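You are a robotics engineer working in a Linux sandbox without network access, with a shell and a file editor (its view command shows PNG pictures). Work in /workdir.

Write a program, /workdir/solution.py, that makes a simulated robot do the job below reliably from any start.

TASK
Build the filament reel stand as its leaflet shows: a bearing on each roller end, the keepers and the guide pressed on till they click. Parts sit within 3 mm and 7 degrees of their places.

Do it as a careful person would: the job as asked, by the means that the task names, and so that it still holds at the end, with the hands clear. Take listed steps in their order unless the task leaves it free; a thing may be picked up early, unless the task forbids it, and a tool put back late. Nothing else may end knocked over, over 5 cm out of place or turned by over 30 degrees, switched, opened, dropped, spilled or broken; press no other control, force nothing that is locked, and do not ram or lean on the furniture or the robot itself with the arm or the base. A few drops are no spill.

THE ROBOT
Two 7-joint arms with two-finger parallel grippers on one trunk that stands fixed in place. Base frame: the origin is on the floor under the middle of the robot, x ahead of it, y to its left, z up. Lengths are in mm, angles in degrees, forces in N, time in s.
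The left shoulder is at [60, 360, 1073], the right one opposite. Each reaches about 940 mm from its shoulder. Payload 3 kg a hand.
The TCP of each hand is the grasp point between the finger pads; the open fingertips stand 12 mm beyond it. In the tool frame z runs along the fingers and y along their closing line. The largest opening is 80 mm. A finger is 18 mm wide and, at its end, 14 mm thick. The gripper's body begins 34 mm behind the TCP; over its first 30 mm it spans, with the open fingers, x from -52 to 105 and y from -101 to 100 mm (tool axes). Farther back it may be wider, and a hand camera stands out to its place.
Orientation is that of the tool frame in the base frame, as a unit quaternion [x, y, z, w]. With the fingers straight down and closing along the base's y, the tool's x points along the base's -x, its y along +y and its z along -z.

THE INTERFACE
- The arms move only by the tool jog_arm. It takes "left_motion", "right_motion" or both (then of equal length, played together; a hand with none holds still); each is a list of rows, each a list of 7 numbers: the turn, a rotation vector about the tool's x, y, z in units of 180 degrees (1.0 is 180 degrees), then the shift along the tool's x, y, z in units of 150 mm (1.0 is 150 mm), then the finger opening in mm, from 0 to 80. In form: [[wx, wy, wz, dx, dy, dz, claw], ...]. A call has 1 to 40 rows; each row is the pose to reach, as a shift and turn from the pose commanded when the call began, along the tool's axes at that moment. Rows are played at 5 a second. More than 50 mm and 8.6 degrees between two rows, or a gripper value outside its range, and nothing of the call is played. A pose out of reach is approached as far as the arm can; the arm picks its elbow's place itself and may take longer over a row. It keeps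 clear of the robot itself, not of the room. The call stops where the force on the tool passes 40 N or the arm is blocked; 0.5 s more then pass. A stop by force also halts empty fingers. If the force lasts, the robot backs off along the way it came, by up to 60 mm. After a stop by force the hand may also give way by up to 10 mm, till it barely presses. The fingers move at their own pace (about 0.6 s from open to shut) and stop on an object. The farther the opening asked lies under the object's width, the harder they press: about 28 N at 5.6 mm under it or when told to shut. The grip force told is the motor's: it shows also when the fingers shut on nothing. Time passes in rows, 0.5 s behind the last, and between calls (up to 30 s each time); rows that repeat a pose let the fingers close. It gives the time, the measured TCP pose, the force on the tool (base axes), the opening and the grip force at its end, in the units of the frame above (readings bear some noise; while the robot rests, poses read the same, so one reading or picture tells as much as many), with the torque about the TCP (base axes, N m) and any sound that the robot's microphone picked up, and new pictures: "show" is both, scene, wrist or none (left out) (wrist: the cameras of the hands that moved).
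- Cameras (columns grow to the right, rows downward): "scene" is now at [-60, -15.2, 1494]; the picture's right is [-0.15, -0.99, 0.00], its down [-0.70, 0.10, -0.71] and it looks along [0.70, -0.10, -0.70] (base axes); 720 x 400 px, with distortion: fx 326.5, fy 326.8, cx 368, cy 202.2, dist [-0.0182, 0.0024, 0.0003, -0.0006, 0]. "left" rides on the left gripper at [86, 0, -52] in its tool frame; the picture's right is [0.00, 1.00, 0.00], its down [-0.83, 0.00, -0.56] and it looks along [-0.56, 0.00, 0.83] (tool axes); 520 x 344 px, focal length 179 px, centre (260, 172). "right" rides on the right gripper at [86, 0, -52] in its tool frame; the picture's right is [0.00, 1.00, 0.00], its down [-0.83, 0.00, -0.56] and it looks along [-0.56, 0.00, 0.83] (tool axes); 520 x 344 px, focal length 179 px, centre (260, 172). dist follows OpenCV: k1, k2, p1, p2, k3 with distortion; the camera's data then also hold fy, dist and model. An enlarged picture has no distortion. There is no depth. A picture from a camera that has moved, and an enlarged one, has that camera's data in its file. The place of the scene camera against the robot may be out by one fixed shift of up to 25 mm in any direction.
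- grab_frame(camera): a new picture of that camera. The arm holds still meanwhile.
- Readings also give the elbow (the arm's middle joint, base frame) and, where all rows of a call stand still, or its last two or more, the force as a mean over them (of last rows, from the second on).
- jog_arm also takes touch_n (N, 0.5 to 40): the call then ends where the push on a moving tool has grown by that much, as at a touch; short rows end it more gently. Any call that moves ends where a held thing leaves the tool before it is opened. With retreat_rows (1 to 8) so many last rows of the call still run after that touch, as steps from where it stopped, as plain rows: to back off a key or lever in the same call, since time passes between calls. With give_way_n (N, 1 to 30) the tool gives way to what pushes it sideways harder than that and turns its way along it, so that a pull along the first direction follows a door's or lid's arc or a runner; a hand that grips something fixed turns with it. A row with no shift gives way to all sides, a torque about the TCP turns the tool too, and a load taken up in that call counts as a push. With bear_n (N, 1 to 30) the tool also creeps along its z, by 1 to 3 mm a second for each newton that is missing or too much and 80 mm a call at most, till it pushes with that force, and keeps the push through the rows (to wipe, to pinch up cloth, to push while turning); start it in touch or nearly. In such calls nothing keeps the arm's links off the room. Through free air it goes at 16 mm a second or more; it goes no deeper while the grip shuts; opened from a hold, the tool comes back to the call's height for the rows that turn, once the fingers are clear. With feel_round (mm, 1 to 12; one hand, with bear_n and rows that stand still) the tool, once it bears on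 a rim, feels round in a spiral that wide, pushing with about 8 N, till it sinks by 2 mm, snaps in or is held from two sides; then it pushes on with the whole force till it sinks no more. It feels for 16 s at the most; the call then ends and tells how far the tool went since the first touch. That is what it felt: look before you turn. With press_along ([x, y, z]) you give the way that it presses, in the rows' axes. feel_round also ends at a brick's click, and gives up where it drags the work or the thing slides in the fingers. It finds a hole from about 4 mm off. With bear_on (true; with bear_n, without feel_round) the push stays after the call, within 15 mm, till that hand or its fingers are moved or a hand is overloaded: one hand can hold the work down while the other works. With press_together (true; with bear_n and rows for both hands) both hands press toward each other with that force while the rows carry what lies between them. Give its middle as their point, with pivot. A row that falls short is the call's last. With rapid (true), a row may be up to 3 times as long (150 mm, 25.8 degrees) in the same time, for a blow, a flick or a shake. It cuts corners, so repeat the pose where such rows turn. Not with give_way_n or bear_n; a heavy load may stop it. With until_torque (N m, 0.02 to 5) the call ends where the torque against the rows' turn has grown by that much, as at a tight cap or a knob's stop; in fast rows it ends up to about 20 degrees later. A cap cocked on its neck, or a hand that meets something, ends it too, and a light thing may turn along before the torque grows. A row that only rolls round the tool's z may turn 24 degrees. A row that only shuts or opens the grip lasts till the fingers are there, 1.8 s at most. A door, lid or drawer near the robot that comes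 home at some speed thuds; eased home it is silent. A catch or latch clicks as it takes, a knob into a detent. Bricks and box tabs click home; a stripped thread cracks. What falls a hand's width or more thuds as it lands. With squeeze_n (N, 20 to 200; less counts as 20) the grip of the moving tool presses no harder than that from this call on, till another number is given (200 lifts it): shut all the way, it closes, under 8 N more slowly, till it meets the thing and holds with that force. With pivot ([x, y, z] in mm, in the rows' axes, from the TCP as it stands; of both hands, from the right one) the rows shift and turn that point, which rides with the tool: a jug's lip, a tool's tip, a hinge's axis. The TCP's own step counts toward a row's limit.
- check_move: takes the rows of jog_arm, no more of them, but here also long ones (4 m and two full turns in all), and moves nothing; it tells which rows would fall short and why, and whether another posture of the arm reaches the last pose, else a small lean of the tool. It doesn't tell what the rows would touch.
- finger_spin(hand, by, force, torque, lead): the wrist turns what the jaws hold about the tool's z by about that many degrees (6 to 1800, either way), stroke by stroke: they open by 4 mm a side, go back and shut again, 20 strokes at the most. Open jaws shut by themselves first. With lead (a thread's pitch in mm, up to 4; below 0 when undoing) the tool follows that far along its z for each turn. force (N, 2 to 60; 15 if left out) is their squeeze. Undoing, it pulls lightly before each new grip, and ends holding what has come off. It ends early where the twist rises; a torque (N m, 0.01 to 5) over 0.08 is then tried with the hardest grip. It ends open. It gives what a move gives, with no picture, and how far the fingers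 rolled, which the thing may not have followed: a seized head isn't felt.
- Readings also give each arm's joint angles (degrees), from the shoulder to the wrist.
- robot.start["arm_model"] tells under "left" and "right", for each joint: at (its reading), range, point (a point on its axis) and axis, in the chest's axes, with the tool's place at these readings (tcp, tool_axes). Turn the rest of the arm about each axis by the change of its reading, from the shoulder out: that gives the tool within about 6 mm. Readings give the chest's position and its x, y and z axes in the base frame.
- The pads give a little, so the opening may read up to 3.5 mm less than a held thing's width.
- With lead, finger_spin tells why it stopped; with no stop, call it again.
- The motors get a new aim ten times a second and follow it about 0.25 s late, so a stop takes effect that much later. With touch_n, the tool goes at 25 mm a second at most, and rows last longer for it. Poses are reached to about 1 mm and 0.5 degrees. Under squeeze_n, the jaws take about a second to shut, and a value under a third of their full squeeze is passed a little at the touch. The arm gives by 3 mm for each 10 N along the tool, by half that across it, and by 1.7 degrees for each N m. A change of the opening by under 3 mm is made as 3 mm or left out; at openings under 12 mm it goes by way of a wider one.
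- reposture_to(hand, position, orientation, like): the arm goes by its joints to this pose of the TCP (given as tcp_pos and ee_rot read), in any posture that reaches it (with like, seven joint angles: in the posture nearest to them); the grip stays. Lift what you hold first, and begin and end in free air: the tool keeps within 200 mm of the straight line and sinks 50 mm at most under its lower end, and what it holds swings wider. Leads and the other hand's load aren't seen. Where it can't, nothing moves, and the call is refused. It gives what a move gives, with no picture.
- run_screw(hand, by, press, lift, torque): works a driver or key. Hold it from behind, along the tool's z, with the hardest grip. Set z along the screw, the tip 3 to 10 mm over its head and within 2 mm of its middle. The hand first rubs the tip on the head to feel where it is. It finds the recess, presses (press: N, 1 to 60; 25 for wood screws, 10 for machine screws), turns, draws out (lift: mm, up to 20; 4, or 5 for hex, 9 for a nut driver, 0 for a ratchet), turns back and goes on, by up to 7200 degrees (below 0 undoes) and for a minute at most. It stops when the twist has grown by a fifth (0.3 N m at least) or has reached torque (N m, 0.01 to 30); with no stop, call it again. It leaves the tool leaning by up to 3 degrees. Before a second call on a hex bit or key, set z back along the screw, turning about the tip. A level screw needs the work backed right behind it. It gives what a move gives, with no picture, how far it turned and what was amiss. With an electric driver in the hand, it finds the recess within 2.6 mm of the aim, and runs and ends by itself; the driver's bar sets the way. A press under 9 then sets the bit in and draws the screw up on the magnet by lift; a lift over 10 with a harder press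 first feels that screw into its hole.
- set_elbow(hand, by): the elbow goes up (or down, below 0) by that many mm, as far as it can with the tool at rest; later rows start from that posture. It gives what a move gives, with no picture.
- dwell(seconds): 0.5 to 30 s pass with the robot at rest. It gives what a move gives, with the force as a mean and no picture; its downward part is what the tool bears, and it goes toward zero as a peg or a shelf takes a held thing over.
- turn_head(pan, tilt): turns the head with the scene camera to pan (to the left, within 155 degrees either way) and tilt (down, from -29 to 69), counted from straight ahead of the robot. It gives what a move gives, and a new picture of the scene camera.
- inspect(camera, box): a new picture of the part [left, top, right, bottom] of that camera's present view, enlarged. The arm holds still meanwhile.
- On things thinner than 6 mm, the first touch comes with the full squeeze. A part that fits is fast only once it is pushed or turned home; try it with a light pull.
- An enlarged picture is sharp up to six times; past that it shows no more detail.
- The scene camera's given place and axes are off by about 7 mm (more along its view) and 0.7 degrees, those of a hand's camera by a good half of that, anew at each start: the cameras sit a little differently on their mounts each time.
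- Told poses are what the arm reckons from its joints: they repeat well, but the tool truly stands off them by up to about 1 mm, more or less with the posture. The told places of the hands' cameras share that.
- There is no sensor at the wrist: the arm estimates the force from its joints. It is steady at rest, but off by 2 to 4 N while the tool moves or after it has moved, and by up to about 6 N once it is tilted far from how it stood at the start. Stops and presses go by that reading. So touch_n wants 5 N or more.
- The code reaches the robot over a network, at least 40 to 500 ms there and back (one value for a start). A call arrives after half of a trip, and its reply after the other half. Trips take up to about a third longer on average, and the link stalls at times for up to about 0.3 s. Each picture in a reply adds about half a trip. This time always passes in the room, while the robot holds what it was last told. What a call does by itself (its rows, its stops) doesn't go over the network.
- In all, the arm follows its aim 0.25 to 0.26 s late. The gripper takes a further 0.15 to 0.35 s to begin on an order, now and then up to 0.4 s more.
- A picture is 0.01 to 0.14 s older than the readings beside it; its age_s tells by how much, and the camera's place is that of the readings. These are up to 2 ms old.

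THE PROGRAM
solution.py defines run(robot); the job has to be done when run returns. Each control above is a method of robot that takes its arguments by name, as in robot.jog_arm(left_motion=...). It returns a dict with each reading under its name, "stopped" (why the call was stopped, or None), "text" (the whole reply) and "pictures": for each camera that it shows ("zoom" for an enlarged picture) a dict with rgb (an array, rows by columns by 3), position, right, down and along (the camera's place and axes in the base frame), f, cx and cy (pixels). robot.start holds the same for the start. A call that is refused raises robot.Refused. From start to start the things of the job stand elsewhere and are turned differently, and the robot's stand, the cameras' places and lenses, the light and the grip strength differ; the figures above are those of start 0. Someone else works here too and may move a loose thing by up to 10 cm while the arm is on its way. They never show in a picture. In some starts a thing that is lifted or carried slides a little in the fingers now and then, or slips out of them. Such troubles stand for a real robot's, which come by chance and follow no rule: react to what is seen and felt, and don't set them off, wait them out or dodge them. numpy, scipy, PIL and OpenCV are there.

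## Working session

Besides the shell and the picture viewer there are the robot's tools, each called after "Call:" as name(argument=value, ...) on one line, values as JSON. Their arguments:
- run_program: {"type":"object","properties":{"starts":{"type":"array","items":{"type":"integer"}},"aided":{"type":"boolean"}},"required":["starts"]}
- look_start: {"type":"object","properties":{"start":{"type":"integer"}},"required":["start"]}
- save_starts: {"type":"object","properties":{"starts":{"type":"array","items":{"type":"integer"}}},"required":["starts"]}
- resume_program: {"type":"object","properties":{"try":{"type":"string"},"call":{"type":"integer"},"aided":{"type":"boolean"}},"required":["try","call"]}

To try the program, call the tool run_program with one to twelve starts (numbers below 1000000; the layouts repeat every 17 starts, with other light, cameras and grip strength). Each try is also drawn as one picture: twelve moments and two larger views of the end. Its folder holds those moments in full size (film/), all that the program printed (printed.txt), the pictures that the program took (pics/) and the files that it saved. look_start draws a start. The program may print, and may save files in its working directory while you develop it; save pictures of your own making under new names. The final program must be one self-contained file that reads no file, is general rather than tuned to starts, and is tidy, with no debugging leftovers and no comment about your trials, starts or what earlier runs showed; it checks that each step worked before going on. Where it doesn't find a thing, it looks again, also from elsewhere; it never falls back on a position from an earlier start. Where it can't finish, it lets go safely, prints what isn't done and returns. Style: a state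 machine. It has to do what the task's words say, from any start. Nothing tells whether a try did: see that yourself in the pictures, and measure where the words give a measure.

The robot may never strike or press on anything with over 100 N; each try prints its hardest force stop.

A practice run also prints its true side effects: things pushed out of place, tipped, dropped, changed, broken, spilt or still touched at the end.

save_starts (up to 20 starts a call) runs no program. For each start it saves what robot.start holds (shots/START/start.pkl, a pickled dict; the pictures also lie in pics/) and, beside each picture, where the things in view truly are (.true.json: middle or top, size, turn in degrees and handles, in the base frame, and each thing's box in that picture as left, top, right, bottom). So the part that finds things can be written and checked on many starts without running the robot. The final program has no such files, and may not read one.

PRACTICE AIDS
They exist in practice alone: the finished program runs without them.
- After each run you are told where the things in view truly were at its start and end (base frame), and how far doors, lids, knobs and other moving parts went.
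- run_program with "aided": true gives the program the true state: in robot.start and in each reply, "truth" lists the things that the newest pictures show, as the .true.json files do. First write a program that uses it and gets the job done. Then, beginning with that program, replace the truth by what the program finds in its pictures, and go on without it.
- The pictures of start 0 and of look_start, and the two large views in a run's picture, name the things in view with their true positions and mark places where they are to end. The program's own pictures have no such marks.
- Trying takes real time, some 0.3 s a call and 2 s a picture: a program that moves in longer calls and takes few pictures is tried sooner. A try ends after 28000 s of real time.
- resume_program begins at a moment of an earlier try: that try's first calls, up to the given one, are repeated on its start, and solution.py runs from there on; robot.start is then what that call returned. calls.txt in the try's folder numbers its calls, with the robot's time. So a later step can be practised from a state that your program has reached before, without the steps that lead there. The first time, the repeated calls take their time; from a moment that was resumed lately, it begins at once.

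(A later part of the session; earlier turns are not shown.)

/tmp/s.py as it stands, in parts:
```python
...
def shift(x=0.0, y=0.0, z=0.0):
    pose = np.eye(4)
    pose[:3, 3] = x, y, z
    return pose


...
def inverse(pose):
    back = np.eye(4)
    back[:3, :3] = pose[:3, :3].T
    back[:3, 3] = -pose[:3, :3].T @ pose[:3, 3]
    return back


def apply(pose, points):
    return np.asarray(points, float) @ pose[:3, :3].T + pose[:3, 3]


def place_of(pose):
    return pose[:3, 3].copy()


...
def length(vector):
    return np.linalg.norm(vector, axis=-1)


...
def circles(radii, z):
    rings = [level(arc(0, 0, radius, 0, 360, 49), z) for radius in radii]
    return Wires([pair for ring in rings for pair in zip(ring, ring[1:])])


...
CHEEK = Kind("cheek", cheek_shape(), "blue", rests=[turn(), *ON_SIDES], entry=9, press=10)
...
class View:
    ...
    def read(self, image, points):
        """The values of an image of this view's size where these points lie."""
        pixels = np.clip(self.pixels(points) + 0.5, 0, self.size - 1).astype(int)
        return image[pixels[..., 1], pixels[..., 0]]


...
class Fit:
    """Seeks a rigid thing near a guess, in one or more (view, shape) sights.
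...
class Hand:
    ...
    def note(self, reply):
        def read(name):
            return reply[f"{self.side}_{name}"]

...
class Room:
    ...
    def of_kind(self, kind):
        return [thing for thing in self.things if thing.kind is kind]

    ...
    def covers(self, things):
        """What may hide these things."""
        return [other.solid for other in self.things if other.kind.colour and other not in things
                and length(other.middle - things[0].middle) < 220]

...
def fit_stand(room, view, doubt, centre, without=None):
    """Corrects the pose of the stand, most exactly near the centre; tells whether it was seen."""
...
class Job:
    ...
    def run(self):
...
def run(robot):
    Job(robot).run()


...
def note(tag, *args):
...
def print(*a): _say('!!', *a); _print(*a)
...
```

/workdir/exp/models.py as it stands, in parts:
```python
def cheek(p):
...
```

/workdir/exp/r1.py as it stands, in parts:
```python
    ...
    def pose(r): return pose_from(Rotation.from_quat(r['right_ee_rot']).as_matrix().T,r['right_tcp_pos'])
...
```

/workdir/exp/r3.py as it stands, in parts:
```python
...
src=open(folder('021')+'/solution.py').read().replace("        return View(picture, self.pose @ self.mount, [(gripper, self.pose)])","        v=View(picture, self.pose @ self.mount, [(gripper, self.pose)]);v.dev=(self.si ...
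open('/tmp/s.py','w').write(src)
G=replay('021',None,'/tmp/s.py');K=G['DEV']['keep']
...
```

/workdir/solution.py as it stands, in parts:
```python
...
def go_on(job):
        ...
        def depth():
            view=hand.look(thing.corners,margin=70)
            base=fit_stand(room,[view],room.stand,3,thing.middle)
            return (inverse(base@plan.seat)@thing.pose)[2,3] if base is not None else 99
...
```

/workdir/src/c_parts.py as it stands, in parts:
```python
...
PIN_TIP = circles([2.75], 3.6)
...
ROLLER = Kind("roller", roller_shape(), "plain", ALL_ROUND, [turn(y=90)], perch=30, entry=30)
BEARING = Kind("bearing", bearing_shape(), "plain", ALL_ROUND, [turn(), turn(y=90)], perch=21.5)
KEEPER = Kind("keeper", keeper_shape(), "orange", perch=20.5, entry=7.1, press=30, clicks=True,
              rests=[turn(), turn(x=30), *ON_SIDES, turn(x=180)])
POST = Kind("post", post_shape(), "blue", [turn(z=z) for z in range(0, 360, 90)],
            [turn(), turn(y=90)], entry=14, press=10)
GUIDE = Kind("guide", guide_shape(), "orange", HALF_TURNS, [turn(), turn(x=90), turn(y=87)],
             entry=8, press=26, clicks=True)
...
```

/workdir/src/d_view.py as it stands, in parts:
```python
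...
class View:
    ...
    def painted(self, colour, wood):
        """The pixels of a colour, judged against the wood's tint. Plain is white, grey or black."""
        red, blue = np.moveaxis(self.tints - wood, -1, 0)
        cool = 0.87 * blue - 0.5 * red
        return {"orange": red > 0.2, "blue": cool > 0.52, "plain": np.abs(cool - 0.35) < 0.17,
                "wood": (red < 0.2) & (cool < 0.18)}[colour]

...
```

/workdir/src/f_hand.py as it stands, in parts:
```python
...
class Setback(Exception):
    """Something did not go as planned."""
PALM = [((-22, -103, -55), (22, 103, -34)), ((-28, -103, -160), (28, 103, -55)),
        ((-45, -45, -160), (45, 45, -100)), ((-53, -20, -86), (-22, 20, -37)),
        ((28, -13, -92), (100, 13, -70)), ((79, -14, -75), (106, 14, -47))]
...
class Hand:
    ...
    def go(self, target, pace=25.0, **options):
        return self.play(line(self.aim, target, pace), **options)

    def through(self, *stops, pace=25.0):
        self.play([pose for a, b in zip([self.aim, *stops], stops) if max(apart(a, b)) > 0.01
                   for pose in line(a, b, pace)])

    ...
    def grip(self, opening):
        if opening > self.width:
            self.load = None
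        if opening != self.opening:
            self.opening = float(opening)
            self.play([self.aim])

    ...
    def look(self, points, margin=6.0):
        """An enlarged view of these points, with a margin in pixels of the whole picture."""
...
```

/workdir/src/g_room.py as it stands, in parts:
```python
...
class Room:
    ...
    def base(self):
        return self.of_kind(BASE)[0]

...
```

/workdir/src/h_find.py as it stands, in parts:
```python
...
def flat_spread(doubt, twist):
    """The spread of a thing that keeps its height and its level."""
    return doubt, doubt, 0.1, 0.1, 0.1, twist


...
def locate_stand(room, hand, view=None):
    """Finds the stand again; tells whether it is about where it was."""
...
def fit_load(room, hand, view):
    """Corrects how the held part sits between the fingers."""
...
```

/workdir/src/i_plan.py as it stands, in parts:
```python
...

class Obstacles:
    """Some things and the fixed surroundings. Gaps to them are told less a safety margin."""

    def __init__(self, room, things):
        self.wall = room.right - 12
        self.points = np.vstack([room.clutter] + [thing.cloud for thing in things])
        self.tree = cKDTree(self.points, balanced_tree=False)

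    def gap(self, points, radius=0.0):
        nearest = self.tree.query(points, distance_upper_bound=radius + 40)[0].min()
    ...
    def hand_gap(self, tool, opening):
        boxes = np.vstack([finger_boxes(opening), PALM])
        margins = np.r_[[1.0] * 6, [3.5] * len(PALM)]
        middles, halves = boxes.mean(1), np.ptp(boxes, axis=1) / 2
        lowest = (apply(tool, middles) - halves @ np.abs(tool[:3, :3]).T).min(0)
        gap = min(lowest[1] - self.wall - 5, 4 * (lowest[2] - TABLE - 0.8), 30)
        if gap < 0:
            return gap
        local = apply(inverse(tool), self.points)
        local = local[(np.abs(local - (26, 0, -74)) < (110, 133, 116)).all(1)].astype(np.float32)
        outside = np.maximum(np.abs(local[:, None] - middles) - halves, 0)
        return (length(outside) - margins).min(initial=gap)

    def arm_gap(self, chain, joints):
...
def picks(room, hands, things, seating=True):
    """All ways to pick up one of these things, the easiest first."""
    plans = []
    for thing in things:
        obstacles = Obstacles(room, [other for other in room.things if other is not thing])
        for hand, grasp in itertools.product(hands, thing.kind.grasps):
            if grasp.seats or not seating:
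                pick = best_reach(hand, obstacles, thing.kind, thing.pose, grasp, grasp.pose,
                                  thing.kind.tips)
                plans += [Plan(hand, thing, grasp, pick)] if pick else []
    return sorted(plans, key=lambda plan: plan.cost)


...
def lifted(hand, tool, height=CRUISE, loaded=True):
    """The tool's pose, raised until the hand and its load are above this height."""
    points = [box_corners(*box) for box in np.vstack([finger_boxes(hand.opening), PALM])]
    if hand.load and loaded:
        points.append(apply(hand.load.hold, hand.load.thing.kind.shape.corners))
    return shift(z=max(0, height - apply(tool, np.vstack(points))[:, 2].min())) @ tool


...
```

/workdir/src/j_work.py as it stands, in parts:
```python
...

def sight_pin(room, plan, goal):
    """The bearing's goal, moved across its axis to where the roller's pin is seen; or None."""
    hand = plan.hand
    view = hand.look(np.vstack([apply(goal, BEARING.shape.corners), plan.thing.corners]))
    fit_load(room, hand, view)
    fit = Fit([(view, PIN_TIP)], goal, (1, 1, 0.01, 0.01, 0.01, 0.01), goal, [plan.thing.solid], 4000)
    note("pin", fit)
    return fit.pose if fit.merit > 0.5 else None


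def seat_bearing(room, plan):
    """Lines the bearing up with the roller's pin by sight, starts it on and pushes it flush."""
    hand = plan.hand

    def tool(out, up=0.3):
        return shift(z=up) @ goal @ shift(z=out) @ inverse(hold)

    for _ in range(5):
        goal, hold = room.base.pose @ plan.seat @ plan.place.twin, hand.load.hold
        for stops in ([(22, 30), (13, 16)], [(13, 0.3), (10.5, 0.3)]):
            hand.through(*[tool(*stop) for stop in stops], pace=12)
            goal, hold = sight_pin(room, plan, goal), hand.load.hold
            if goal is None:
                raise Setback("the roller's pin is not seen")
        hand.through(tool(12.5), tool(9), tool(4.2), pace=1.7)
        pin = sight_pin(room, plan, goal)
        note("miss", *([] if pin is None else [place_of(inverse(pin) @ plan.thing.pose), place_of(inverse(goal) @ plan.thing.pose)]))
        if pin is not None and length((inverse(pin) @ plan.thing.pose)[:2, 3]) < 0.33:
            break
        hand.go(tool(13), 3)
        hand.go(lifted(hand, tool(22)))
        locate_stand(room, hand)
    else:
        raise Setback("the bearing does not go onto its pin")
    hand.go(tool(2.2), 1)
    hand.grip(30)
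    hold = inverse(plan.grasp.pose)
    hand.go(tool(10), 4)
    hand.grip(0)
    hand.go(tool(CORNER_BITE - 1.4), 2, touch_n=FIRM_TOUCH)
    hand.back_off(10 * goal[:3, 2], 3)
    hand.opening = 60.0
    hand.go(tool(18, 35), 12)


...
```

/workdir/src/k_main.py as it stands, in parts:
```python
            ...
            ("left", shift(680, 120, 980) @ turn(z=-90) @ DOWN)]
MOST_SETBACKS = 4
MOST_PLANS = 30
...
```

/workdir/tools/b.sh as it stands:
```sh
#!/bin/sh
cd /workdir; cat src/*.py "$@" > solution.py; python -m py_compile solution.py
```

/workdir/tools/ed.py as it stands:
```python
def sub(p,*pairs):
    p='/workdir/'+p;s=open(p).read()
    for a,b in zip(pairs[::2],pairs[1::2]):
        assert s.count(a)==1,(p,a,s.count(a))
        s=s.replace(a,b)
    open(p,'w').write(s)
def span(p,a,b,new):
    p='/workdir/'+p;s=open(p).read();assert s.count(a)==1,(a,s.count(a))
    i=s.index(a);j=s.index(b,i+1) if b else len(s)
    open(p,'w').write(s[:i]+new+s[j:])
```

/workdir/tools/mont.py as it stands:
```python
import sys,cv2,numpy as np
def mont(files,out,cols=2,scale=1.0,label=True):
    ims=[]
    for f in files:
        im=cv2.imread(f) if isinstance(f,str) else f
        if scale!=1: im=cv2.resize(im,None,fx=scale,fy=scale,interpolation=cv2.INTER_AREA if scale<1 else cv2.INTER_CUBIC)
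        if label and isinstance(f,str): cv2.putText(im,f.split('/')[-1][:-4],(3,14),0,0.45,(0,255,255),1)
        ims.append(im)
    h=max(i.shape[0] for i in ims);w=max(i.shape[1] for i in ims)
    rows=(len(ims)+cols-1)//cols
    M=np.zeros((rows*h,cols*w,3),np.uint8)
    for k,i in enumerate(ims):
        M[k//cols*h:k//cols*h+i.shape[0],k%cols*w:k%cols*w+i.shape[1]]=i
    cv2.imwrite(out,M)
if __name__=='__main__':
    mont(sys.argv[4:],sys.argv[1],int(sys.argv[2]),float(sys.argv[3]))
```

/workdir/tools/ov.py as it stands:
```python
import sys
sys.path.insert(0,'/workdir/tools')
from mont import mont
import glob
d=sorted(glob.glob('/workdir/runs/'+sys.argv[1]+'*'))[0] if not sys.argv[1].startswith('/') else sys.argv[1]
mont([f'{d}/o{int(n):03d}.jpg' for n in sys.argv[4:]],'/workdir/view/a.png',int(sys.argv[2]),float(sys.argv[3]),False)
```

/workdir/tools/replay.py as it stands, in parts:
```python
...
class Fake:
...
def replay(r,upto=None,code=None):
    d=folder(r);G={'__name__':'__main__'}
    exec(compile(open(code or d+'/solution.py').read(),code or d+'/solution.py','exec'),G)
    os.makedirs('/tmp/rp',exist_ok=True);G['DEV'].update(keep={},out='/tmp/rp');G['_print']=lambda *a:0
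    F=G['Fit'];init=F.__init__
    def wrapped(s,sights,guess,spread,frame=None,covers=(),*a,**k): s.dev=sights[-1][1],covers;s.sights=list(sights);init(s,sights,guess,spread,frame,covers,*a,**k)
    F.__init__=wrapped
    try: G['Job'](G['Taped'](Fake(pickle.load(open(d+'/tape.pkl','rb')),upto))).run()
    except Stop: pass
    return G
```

Call:
resume_program(try="022_start20", call=214, aided=true)

```text
start 20: the program ran to its end; ended at 364 s after 102 calls; force stops 0; side effects: roller bearing10 is still touched; picture: runs/024_start20/film.png
truly, at the start (base frame, mm): reel stand base middle [654.0, -179.0, 751.0], turned -54.0 degrees; side cheek middle [878.0, -158.0, 764.0], turned -112.0 degrees; side cheek middle [622.0, -348.0, 764.0], turned 16.0 degrees; reel roller middle [755.0, 90.0, 770.0], turned -93.0 degrees; black-sealed bearing middle [588.0, 95.0, 761.0], turned -93.0 degrees; black-sealed bearing middle [585.0, 31.0, 761.0], turned -93.0 degrees; reel roller middle [752.0, 20.0, 770.0], turned -93.0 degrees; black-sealed bearing middle [643.0, 92.0, 761.0], turned -93.0 degrees; black-sealed bearing middle [640.0, 28.0, 761.0], turned -93.0 degrees; guide post middle [866.0, -287.0, 767.0], turned 113.0 degrees; bearing keeper middle [680.0, -425.0, 761.0], turned 7.0 degrees; bearing keeper middle [685.0, -472.0, 761.0], turned 7.0 degrees; filament guide middle [815.0, -522.0, 754.0], turned -115.0 degrees; keeper board middle [683.0, -450.0, 750.0], turned -83.0 degrees; roller parts board middle [691.0, 58.0, 752.0], turned -93.0 degrees
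truly, at the end (base frame, mm): reel stand base middle [649.0, -139.0, 751.0], turned -4.0 degrees; side cheek middle [635.0, -90.0, 771.0], turned -4.0 degrees; side cheek middle [629.0, -186.0, 772.0], turned 176.0 degrees; reel roller middle [686.0, -143.0, 774.0], turned -4.0 degrees; black-sealed bearing middle [683.0, -193.0, 773.0], turned 177.0 degrees; black-sealed bearing middle [574.0, -186.0, 773.0], turned 176.0 degrees; reel roller middle [577.0, -136.0, 774.0], turned -4.0 degrees; black-sealed bearing middle [690.0, -69.0, 837.0], turned 163.0 degrees; black-sealed bearing middle [640.0, 28.0, 761.0], turned -93.0 degrees; guide post middle [866.0, -287.0, 767.0], turned 113.0 degrees; bearing keeper middle [680.0, -425.0, 761.0], turned 7.0 degrees; bearing keeper middle [685.0, -472.0, 761.0], turned 7.0 degrees; filament guide middle [815.0, -522.0, 754.0], turned -115.0 degrees; roller parts board middle [692.0, 58.0, 752.0], turned -93.0 degrees; sun gear middle [827.0, 308.0, 780.0], turned -90.0 degrees; reel stand leaflet middle [1049.0, -255.0, 873.0], turned -92.0 degrees
0.3 0 miss [ 0.47 -0.26  2.32] [0.72 0.02 2.32] depth 9.96 3.74 [0. 0. 0.] [0.7, 1.7, 1.3] 20.4
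0 0 miss [ 0.87 -0.36  2.72] [0.6  0.54 2.72] depth 10.25 2.34 [0. 0. 0.] [0.5, 2.5, 1.4] 20.4
0.9 0 miss [0.87 0.11 2.84] [1.03 0.01 2.84] depth 10.32 3.29 [0. 0. 0.] [1.8, 1.0, 0.3] 20.4
1.6 0 miss [1.02 0.12 2.3 ] [1.68 0.33 2.3 ] depth 10.23 1.82 [0. 0. 0.] [1.1, 1.7, -0.5] 20.4
-1 0 miss [-0.13  0.33  4.66] [-0.23  1.01  4.66] depth 9.88 6.48 [ 0. -1. -1.] [2.5, 3.5, 3.2] 20.4
0.3 0.9 miss [ 0.92 -2.09  2.86] [ 0.83 -0.27  2.86] depth 9.54 6.11 [ 0. -4. -1.] [0.9, 3.1, -0.7] 20.4
0.3 -1.5 miss [0.46 0.15 2.43] [0.31 1.16 2.43] depth 10.42 3.90 [0. 0. 0.] [-0.4, 0.1, 0.7] 20.4
0.1 0 miss [0.7  0.11 2.25] [ 0.83 -0.06  2.25] depth 10.31 2.52 [0. 0. 0.] [1.4, 0.7, 0.8] 20.4
0.1 0 miss [0.49 0.09 2.32] [0.51 0.55 2.32] depth 10.03 3.46 [ 0. -1. -1.] [1.7, -0.5, 2.1] 20.4
real 506s cpu 8s
```

```bash
cd /workdir && python - <<'E'
import sys;sys.path.insert(0,'tools')
from ed import *
sub('tools/replay.py','''    try: G['Job'](G['Taped'](Fake(pickle.load(open(d+'/tape.pkl','rb')),upto))).run()
''','''    taped=G['Taped'](Fake(pickle.load(open(d+'/tape.pkl','rb')),upto))
    try: G.get('go_on',G['Job'].run)(G['restore'](taped) if G.get('STATE') else G['Job'](taped))
''')
s=open('runs/024_start20/solution.py').read()
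s=s.replace("base=fit_stand(room,[view],room.stand,3,thing.middle)","""cheek=min(room.of_kind(CHEEK),key=lambda c:length(c.middle-thing.middle))
            fit=Fit([(view,CHEEK.shape)],cheek.pose,(1,3,0.4,1.5,0.2,1.2),shift(*thing.middle-place_of(cheek.pose))@cheek.pose,room.covers([cheek]),4000);note('ch',fit)
            return apply(inverse(fit.pose),thing.middle)[1]-2.4""")
open('/tmp/s.py','w').write(s)
from replay import *
G=replay('024',None,'/tmp/s.py')
for l in G['DEV']['log']:
    if l.startswith('!!') or ' ch ' in l: print(l[:130])
E
python tools/ov.py /tmp/rp 3 0.8 9 45 54
```

```text
c8 ch #7 s0.85 m0.84 at[632.4 -85.3 748.5] d[-0.18 -0.21  0.39  0.45 -0.07 -0.37]
c11 ch #10 s0.83 m0.77 at[632.7 -87.  749. ] d[ 0.07 -3.43  1.1   2.09 -0.26 -1.24]
!! 0.3 0 miss [ 0.47 -0.26  2.32] [0.72 0.02 2.32] depth 10.62 5.71 [0. 0. 0.] [0.7, 1.7, 1.3] 20.4
c19 ch #16 s0.89 m0.89 at[632.2 -85.2 748.3] d[-0.27  0.23  0.24  0.91  0.04  0.06]
c22 ch #19 s0.70 m0.68 at[633.9 -84.9 748.2] d[ 1.39 -0.99  0.27  1.89 -0.14 -1.05]
!! 0 0 miss [ 0.87 -0.36  2.72] [0.6  0.54 2.72] depth 10.17 3.67 [0. 0. 0.] [0.5, 2.5, 1.4] 20.4
c30 ch #25 s0.76 m0.76 at[632.1 -86.4 748.5] d[-0.23 -0.96  0.23  0.45 -0.03 -0.29]
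c33 ch #28 s0.75 m0.74 at[632.5 -86.1 748.7] d[ 0.11 -1.02  0.27  1.11  0.11 -0.3 ]
!! 0.9 0 miss [0.87 0.11 2.84] [1.03 0.01 2.84] depth 11.30 3.86 [0. 0. 0.] [1.8, 1.0, 0.3] 20.4
c41 ch #34 s0.86 m0.85 at[632.2 -86.2 748.6] d[-0.36 -0.52  0.4   0.26 -0.03 -0.49]
c44 ch #37 s0.81 m0.78 at[632.5 -86.9 749.1] d[-0.11 -1.84  0.94  2.11  0.03 -0.21]
!! 1.6 0 miss [1.02 0.12 2.3 ] [1.68 0.33 2.3 ] depth 11.03 4.11 [0. 0. 0.] [1.1, 1.7, -0.5] 20.4
c52 ch #43 s0.85 m0.85 at[632.  -85.4 748.3] d[-0.09  0.34  0.35  0.91  0.01  0.1 ]
c55 ch #46 s0.82 m0.80 at[632.2 -87.7 748.5] d[ 0.22 -1.79  0.33  1.84  0.28  0.73]
!! -1 0 miss [-0.13  0.33  4.66] [-0.23  1.01  4.66] depth 10.00 6.44 [ 0. -1. -1.] [2.5, 3.5, 3.2] 20.4
c63 ch #52 s0.74 m0.73 at[631.7 -90.5 748.9] d[-0.68 -2.56  0.4   0.08  0.11  0.56]
c66 ch #55 s0.74 m0.69 at[631.5 -93.3 749.1] d[-0.77 -4.63  0.6   1.32  0.26  1.96]
!! 0.3 0.9 miss [ 0.92 -2.09  2.86] [ 0.83 -0.27  2.86] depth 12.23 7.45 [ 0. -4. -1.] [0.9, 3.1, -0.7] 20.4
c74 ch #61 s0.74 m0.74 at[633.3 -89.8 748.5] d[-0.37  0.    0.19  0.65  0.06  0.02]
c77 ch #64 s0.85 m0.83 at[634.2 -91.  748.7] d[ 0.52 -2.77  0.57  1.85 -0.16 -1.11]
!! 0.3 -1.5 miss [0.46 0.15 2.43] [0.31 1.16 2.43] depth 10.43 5.17 [0. 0. 0.] [-0.4, 0.1, 0.7] 20.4
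c85 ch #70 s0.89 m0.89 at[633.6 -90.1 748.3] d[ 0.03 -0.04  0.03  0.55  0.08 -0.19]
c88 ch #73 s0.83 m0.79 at[633.6 -91.8 748.9] d[-0.02 -3.21  0.9   2.49 -0.12 -0.82]
!! 0.1 0 miss [0.7  0.11 2.25] [ 0.83 -0.06  2.25] depth 10.41 5.42 [0. 0. 0.] [1.4, 0.7, 0.8] 20.4
c96 ch #79 s0.83 m0.82 at[633.5 -90.3 748.5] d[-0.21 -0.48  0.28  0.81 -0.06 -0.51]
c99 ch #82 s0.82 m0.80 at[634.  -91.8 748.6] d[ 0.2  -3.01  0.41  1.09 -0.22 -1.53]
!! 0.1 0 miss [0.49 0.09 2.32] [0.51 0.55 2.32] depth 11.08 5.32 [ 0. -1. -1.] [1.7, -0.5, 2.1] 20.4
```

View /workdir/view/a.png

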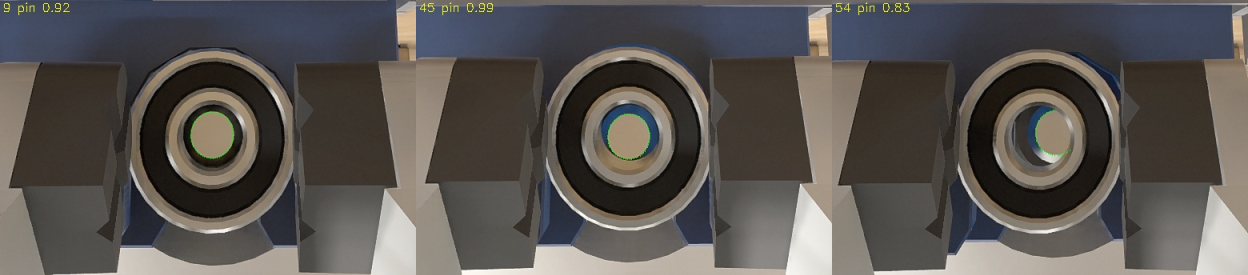

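```bash
cd /workdir && cat > exp/b1.py <<'E'
import sys;sys.path.insert(0,'tools')
from replay import *
import numpy as np,re
r=sys.argv[1]
G=replay(r);job=G['DEV']['job'];K=G['DEV']['keep']
out=[]
for l in G['DEV']['log']:
    m=re.match(r'c\d+ pin #(\d+)',l)
    if not m: continue
    n=int(m[1]);pin,b=K[n],K[n-1];v=pin.sights[0][0]
    rel=(G['inverse'](pin.pose)@b.pose)[:3,3]
    ring=np.vstack([G['level'](G['arc'](0,0,rr,0,360,60),3.4) for rr in (3,3.3,3.6)])
    P=G['apply'](b.pose,ring)
    red,blue=np.moveaxis(v.read(v.tints,P)-job.room.wood,-1,0);cool=.87*blue-.5*red
    if rel[2]<12: out.append(f'{rel[2]:.0f}:{(cool>.52).mean():.2f}/{(cool>.8).mean():.2f}')
print(r,' '.join(out))
E
for r in 022_start18 022_start20 022_start29 024; do python exp/b1.py $r & done; wait; nproc
```

```text
022_start29 11:0.28/0.14 4:0.43/0.17
022_start20 11:0.34/0.22 4:0.00/0.00 11:0.44/0.32 4:0.00/0.00 11:0.56/0.35 4:0.00/0.00 11:0.37/0.27 4:0.00/0.00 10:0.44/0.28 4:0.00/0.00 10:0.48/0.36 4:0.00/0.00 11:0.47/0.39 4:0.00/0.00 11:0.61/0.46 5:0.00/0.00 11:0.33/0.21 4:0.00/0.00 11:0.63/0.54 5:0.00/0.00
022_start18 10:0.46/0.29 4:0.00/0.00 10:0.40/0.28 4:0.00/0.00 10:0.23/0.16 5:0.00/0.00 10:0.36/0.26 4:0.00/0.00 10:0.32/0.24 4:0.00/0.00 10:0.23/0.17 4:0.01/0.00 10:0.21/0.13 4:0.00/0.00 11:0.20/0.10 4:0.00/0.00
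2Traceback (most recent call last):
  File "/workdir/exp/b1.py", line 5, in <module>
    G=replay(r);job=G['DEV']['job'];K=G['DEV']['keep']
                    ~~~~~~~~^^^^^^^
KeyError: 'job'
```

```bash
cd /workdir && sed -i "s/G=replay(r);job=G\['DEV'\]\['job'\]/G=replay(r);job=G['DEV'].get('job') or G['restore'](G['Taped'](Fake([0],1)))/" exp/b1.py && python exp/b1.py 024; python tools/ov.py 022_start29 3 0.8 57 59 61
```

```text
024 10:0.31/0.24 2:0.00/0.00 10:0.52/0.41 3:0.00/0.00 10:0.39/0.27 3:0.00/0.00 11:0.49/0.41 2:0.00/0.00 10:0.38/0.26 5:0.58/0.54 10:0.37/0.28 3:0.08/0.07 10:0.13/0.11 2:0.00/0.00 10:0.49/0.39 2:0.00/0.00 11:0.28/0.21 2:0.00/0.00
```

View /workdir/view/a.png

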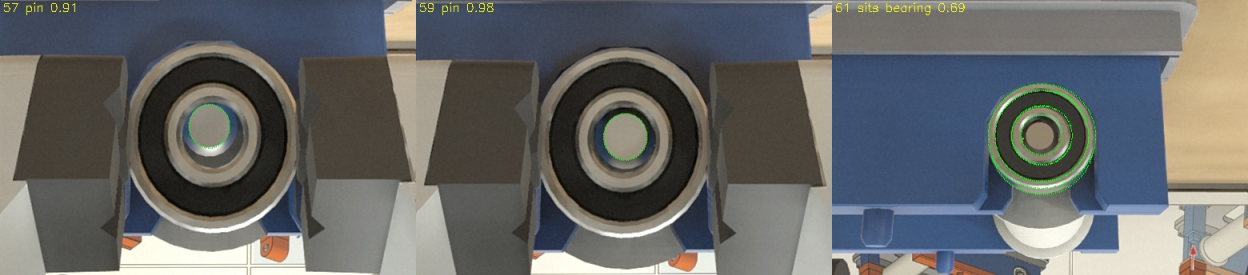

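```bash
cd /workdir && python - <<'E'
import sys;sys.path.insert(0,'tools')
from ed import *
span('src/j_work.py','def sight_pin(','    hand.grip(30)\n','''def sight_pin(room, plan, goal):
    """The bearing's goal, moved across its axis to where the roller's pin is seen, and the view."""
    hand = plan.hand
    view = hand.look(np.vstack([apply(goal, BEARING.shape.corners), plan.thing.corners]))
    fit_load(room, hand, view)
    fit = Fit([(view, PIN_TIP)], goal, flat_spread(1, 0.01), goal, [plan.thing.solid], 4000)
    note("pin", fit)
    return (fit.pose if fit.merit > 0.5 else None), view


def is_on_pin(room, plan, goal):
    """Whether the pin fills the held bearing's bore, so that no blue of the cheek shows in it."""
    pin, view = sight_pin(room, plan, goal)
    bore = apply(plan.thing.pose, circles([3, 3.3, 3.6], 3.4).tails)
    blue = view.read(view.painted("blue", room.wood), bore).mean()
    note("miss", blue, *([] if pin is None else [place_of(inverse(pin) @ plan.thing.pose), place_of(inverse(goal) @ plan.thing.pose)]))
    return pin is not None and blue < 0.08 and length((inverse(pin) @ plan.thing.pose)[:2, 3]) < 1.4


def seat_bearing(room, plan):
    """Lines the bearing up with the roller's pin by sight, starts it on and pushes it flush."""
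    hand = plan.hand

    def tool(out, up=0.5):
        return shift(z=up) @ goal @ shift(z=out) @ inverse(hold)

    for _ in range(6):
        goal, hold = room.base.pose @ plan.seat @ plan.place.twin, hand.load.hold
        for stops in ([(22, 30), (13, 16)], [(13,), (10.5,)]):
            hand.through(*[tool(*stop) for stop in stops], pace=12)
            pin, hold = sight_pin(room, plan, goal)[0], hand.load.hold
            goal = goal if pin is None else pin
        if pin is not None:
            hand.through(tool(12.5), tool(9), tool(2.2), pace=1.7)
            if is_on_pin(room, plan, goal):
                break
        hand.go(tool(13), 3)
        hand.go(lifted(hand, tool(22)))
        locate_stand(room, hand)
    else:
        raise Setback("the bearing does not go onto its pin")
''')
sub('src/k_main.py','MOST_SETBACKS = 4','MOST_SETBACKS = 5')
E
cat > exp/g1.py <<'E'
exec(open('/workdir/exp/lib.py').read())
boxes=np.array(PALM,float)
for k in (CHEEK,KEEPER,ROLLER,POST,GUIDE,BEARING):
    o=[]
    for g in k.grasps:
        P=apply(inverse(g.pose),k.shape.cloud)
        d=length(np.maximum(np.abs(P[:,None]-boxes.mean(1))-np.ptp(boxes,axis=1)/2,0)).min()
        if d<3: o.append((place_of(g.pose).round().tolist(),g.pose[:3,2].round(2).tolist(),round(d,1)))
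    print(k.name,len(k.grasps),o)
E
python exp/g1.py
```

```text
cheek 54 [([0.0, 0.0, 35.0], [-0.5, 0.0, -0.87], np.float64(1.5)), ([0.0, 0.0, 35.0], [-0.64, 0.0, -0.77], np.float64(0.0)), ([0.0, 0.0, 35.0], [-0.77, 0.0, -0.64], np.float64(0.0)), ([-34.0, 0.0, 35.0], [-0.5, 0.0, -0.87], np.float64(0.0)), ([-34.0, 0.0, 35.0], [-0.64, 0.0, -0.77], np.float64(0.0)), ([-34.0, 0.0, 35.0], [-0.77, 0.0, -0.64], np.float64(0.0)), ([34.0, 0.0, 35.0], [0.5, 0.0, -0.87], np.float64(0.0)), ([34.0, 0.0, 35.0], [-0.77, 0.0, -0.64], np.float64(0.0)), ([0.0, 0.0, 35.0], [0.5, -0.0, -0.87], np.float64(1.2)), ([0.0, 0.0, 35.0], [0.64, -0.0, -0.77], np.float64(0.0)), ([0.0, 0.0, 35.0], [0.77, -0.0, -0.64], np.float64(0.0)), ([-34.0, 0.0, 35.0], [-0.5, 0.0, -0.87], np.float64(0.0)), ([-34.0, 0.0, 35.0], [0.77, -0.0, -0.64], np.float64(0.0)), ([34.0, 0.0, 35.0], [0.5, -0.0, -0.87], np.float64(0.0)), ([34.0, 0.0, 35.0], [0.64, -0.0, -0.77], np.float64(0.0)), ([34.0, 0.0, 35.0], [0.77, -0.0, -0.64], np.float64(0.0))]
keeper 18 [([0.0, 2.0, 12.0], [-0.64, 0.0, -0.77], np.float64(0.0)), ([0.0, 2.0, 12.0], [-0.77, 0.0, -0.64], np.float64(0.0)), ([0.0, 2.0, 12.0], [0.64, -0.0, -0.77], np.float64(0.0)), ([0.0, 2.0, 12.0], [0.77, -0.0, -0.64], np.float64(0.0))]
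roller 9 [([-3.0, 0.0, 0.0], [0.77, 0.0, -0.64], np.float64(0.0)), ([-3.0, 0.0, 0.0], [0.64, 0.0, -0.77], np.float64(0.0))]
post 20 [([0.0, 0.0, 41.0], [-0.71, 0.0, 0.71], np.float64(2.0)), ([0.0, 0.0, 41.0], [0.71, 0.0, 0.71], np.float64(2.0))]
guide 40 []
bearing 8 []
```

```bash
cd /workdir && python - <<'E'
import sys;sys.path.insert(0,'tools')
from ed import *
sub('src/i_plan.py','''class Obstacles:
''','''def box_gaps(points, boxes):
    """The distance from each point to each (low, high) box."""
    outside = np.abs(points[:, None] - np.mean(boxes, 1)) - np.ptp(boxes, axis=1) / 2
    return length(np.maximum(outside, 0))


@functools.cache
def spares_palm(kind, grasp):
    return box_gaps(apply(inverse(grasp.pose), kind.shape.cloud), PALM).min() > 1


class Obstacles:
''','''        local = local[(np.abs(local - (26, 0, -74)) < (110, 133, 116)).all(1)].astype(np.float32)
        outside = np.maximum(np.abs(local[:, None] - middles) - halves, 0)
        return (length(outside) - margins).min(initial=gap)
''','''        local = local[(np.abs(local - (26, 0, -74)) < (110, 133, 116)).all(1)]
        return (box_gaps(local, boxes) - margins).min(initial=gap)
''','''            if grasp.seats or not seating:
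''','''            if (grasp.seats or not seating) and spares_palm(thing.kind, grasp):
''')
E
(python exp/p1.py 0 1 2 3 4 5 6 7 8 > /tmp/a.txt & python exp/p1.py 9 10 11 12 13 14 15 16 > /tmp/b.txt; wait); cat /tmp/a.txt /tmp/b.txt; tools/b.sh exp/dev.py
```

```text
0 (992): chR10/1 chR0/0 roL0/0 roL20/2 beR55/4 beL55/5 DRAG[12 -6 68] beL55/3 beL55/5 keR0/0 keR0/0 poR10/1 guR0/1 7s
1 (892): chR17/3 chR0/0 roL0/0 roL20/2 beL55/3 beR55/4 DRAG[-28 -16 -94] beR55/4 beR50/5 keR0/0 keR0/1 poR0/0 guR0/0 7s
2 (982): chR20/6 chR0/0 roL10/1 roL20/2 beR55/4 beL60/5 beL60/6 DRAG[-17 -11 -58] beR55/4 keR0/0 keR0/1 poR0/0 guR0/0 6s
3 (802): chR22/6 chR0/0 roL0/0 roR20/4 beR55/4 beR55/5 DRAG[  10   15 -126] beR55/4 beR55/5 keR0/0 keR0/0 poR10/2 guR0/2 6s
4 (917): chR26/7 chR0/0 roL0/0 roL10/1 beL55/3 beL55/4 beR55/9 DRAG[ -2 -12 -64] beR50/5 keR0/0 keR0/1 poR0/0 guR30/3 6s
5 (967): chR17/4 chR0/0 roL10/2 DRAG[-5 96 76] roL20/4 beL55/3 beL55/4 DRAG[-44 -18 -60] beL55/6 beL50/7 keR0/0 keR0/0 poR10/1 guR0/2 10s
6 (957): chR10/3 chR0/0 roL0/0 DRAG[ 3 -9 12] roL20/5 beR55/3 beL60/4 DRAG[-22  36   0] beL55/4 beR55/5 keR0/0 keR0/0 poR10/2 guR0/0 9s
7 (922): chR17/4 chR0/0 roL0/0 roL10/3 beR55/3 beR55/5 DRAG[-34 -30  50] beL55/4 beL55/4 keR0/1 keR0/2 poR20/5 STUCK guide 0 6s
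8 (817): chR17/4 chR0/0 roL0/0 roL20/3 beL55/4 beR55/4 beL55/4 beR55/4 keR0/0 keR0/1 poR20/2 guR10/1 4s
9 (992): chR0/0 chR0/0 roL0/1 roL10/1 beR60/5 DRAG[27 -3 89] beR55/3 beL55/4 beL55/4 keR0/0 keR0/0 poR0/1 guR0/0 7s
10 (997): chR20/4 chR0/0 roL0/0 roL10/1 beL55/4 beR55/4 beL55/4 DRAG[ 13  30 -27] beR60/5 keR0/0 keR0/0 poR0/0 guR20/2 7s
11 (917): chR17/4 chR0/0 roL0/1 roL20/3 beR55/3 beL55/4 beL60/4 DRAG[-23  14  -2] beR55/4 keR0/0 keR0/0 poR0/1 guR0/0 6s
12 (882): chR20/4 chR0/0 roL0/0 DRAG[-42  12  84] roL20/3 beR55/4 beL60/7 DRAG[-22  18   0] beL55/4 DRAG[-22  36   0] beR55/6 keR0/0 keR0/1 poR0/0 guR0/0 10s
13 (887): chR26/6 chR0/0 roL0/0 DRAG[-31  -6  14] roL20/3 beL55/3 beR60/6 beR60/7 DRAG[-22 -36   0] beL55/5 keR0/0 keR0/1 poR0/0 guR20/3 9s
14 (857): chR24/6 chR0/0 roL0/0 DRAG[  -9   15 -107] roL0/0 beL55/3 beR55/4 beL60/5 DRAG[ 0 18  0] beR60/5 keR0/0 keR0/1 STUCK post 0 8s
15 (937): chR26/8 chR0/0 roL0/0 roR25/7 beL55/4 beR55/4 beR55/4 DRAG[ -5 -25   5] beL55/5 keR0/0 keR30/6 poR10/1 guR30/5 7s
16 (802): chR24/7 chR0/0 roL0/0 DRAG[-4 28 62] roL20/3 beR55/4 beL55/4 beR55/4 DRAG[  0 -36   0] beL60/4 keR0/0 keR0/1 poR10/1 guR30/5 8s
```

```bash
cd /workdir && python - <<'E'
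exec(open('/workdir/exp/lib.py').read())
for s in (7,14):
    print(s,[(t['name'],np.round(t['centre']).tolist(),round(t['yaw'])) for t in layout_things(s) if any(w in t['name'] for w in('post','guide','leaf','keeper board'))])
E
```

```text
7 [('guide post', [874.0, -391.0, 767.0], -108), ('filament guide', [782.0, -493.0, 754.0], 72), ('keeper board', [674.0, -352.0, 750.0], -95)]
14 [('guide post', [902.0, -99.0, 767.0], 133), ('filament guide', [804.0, -246.0, 754.0], -119), ('keeper board', [801.0, -384.0, 750.0], -122)]
```

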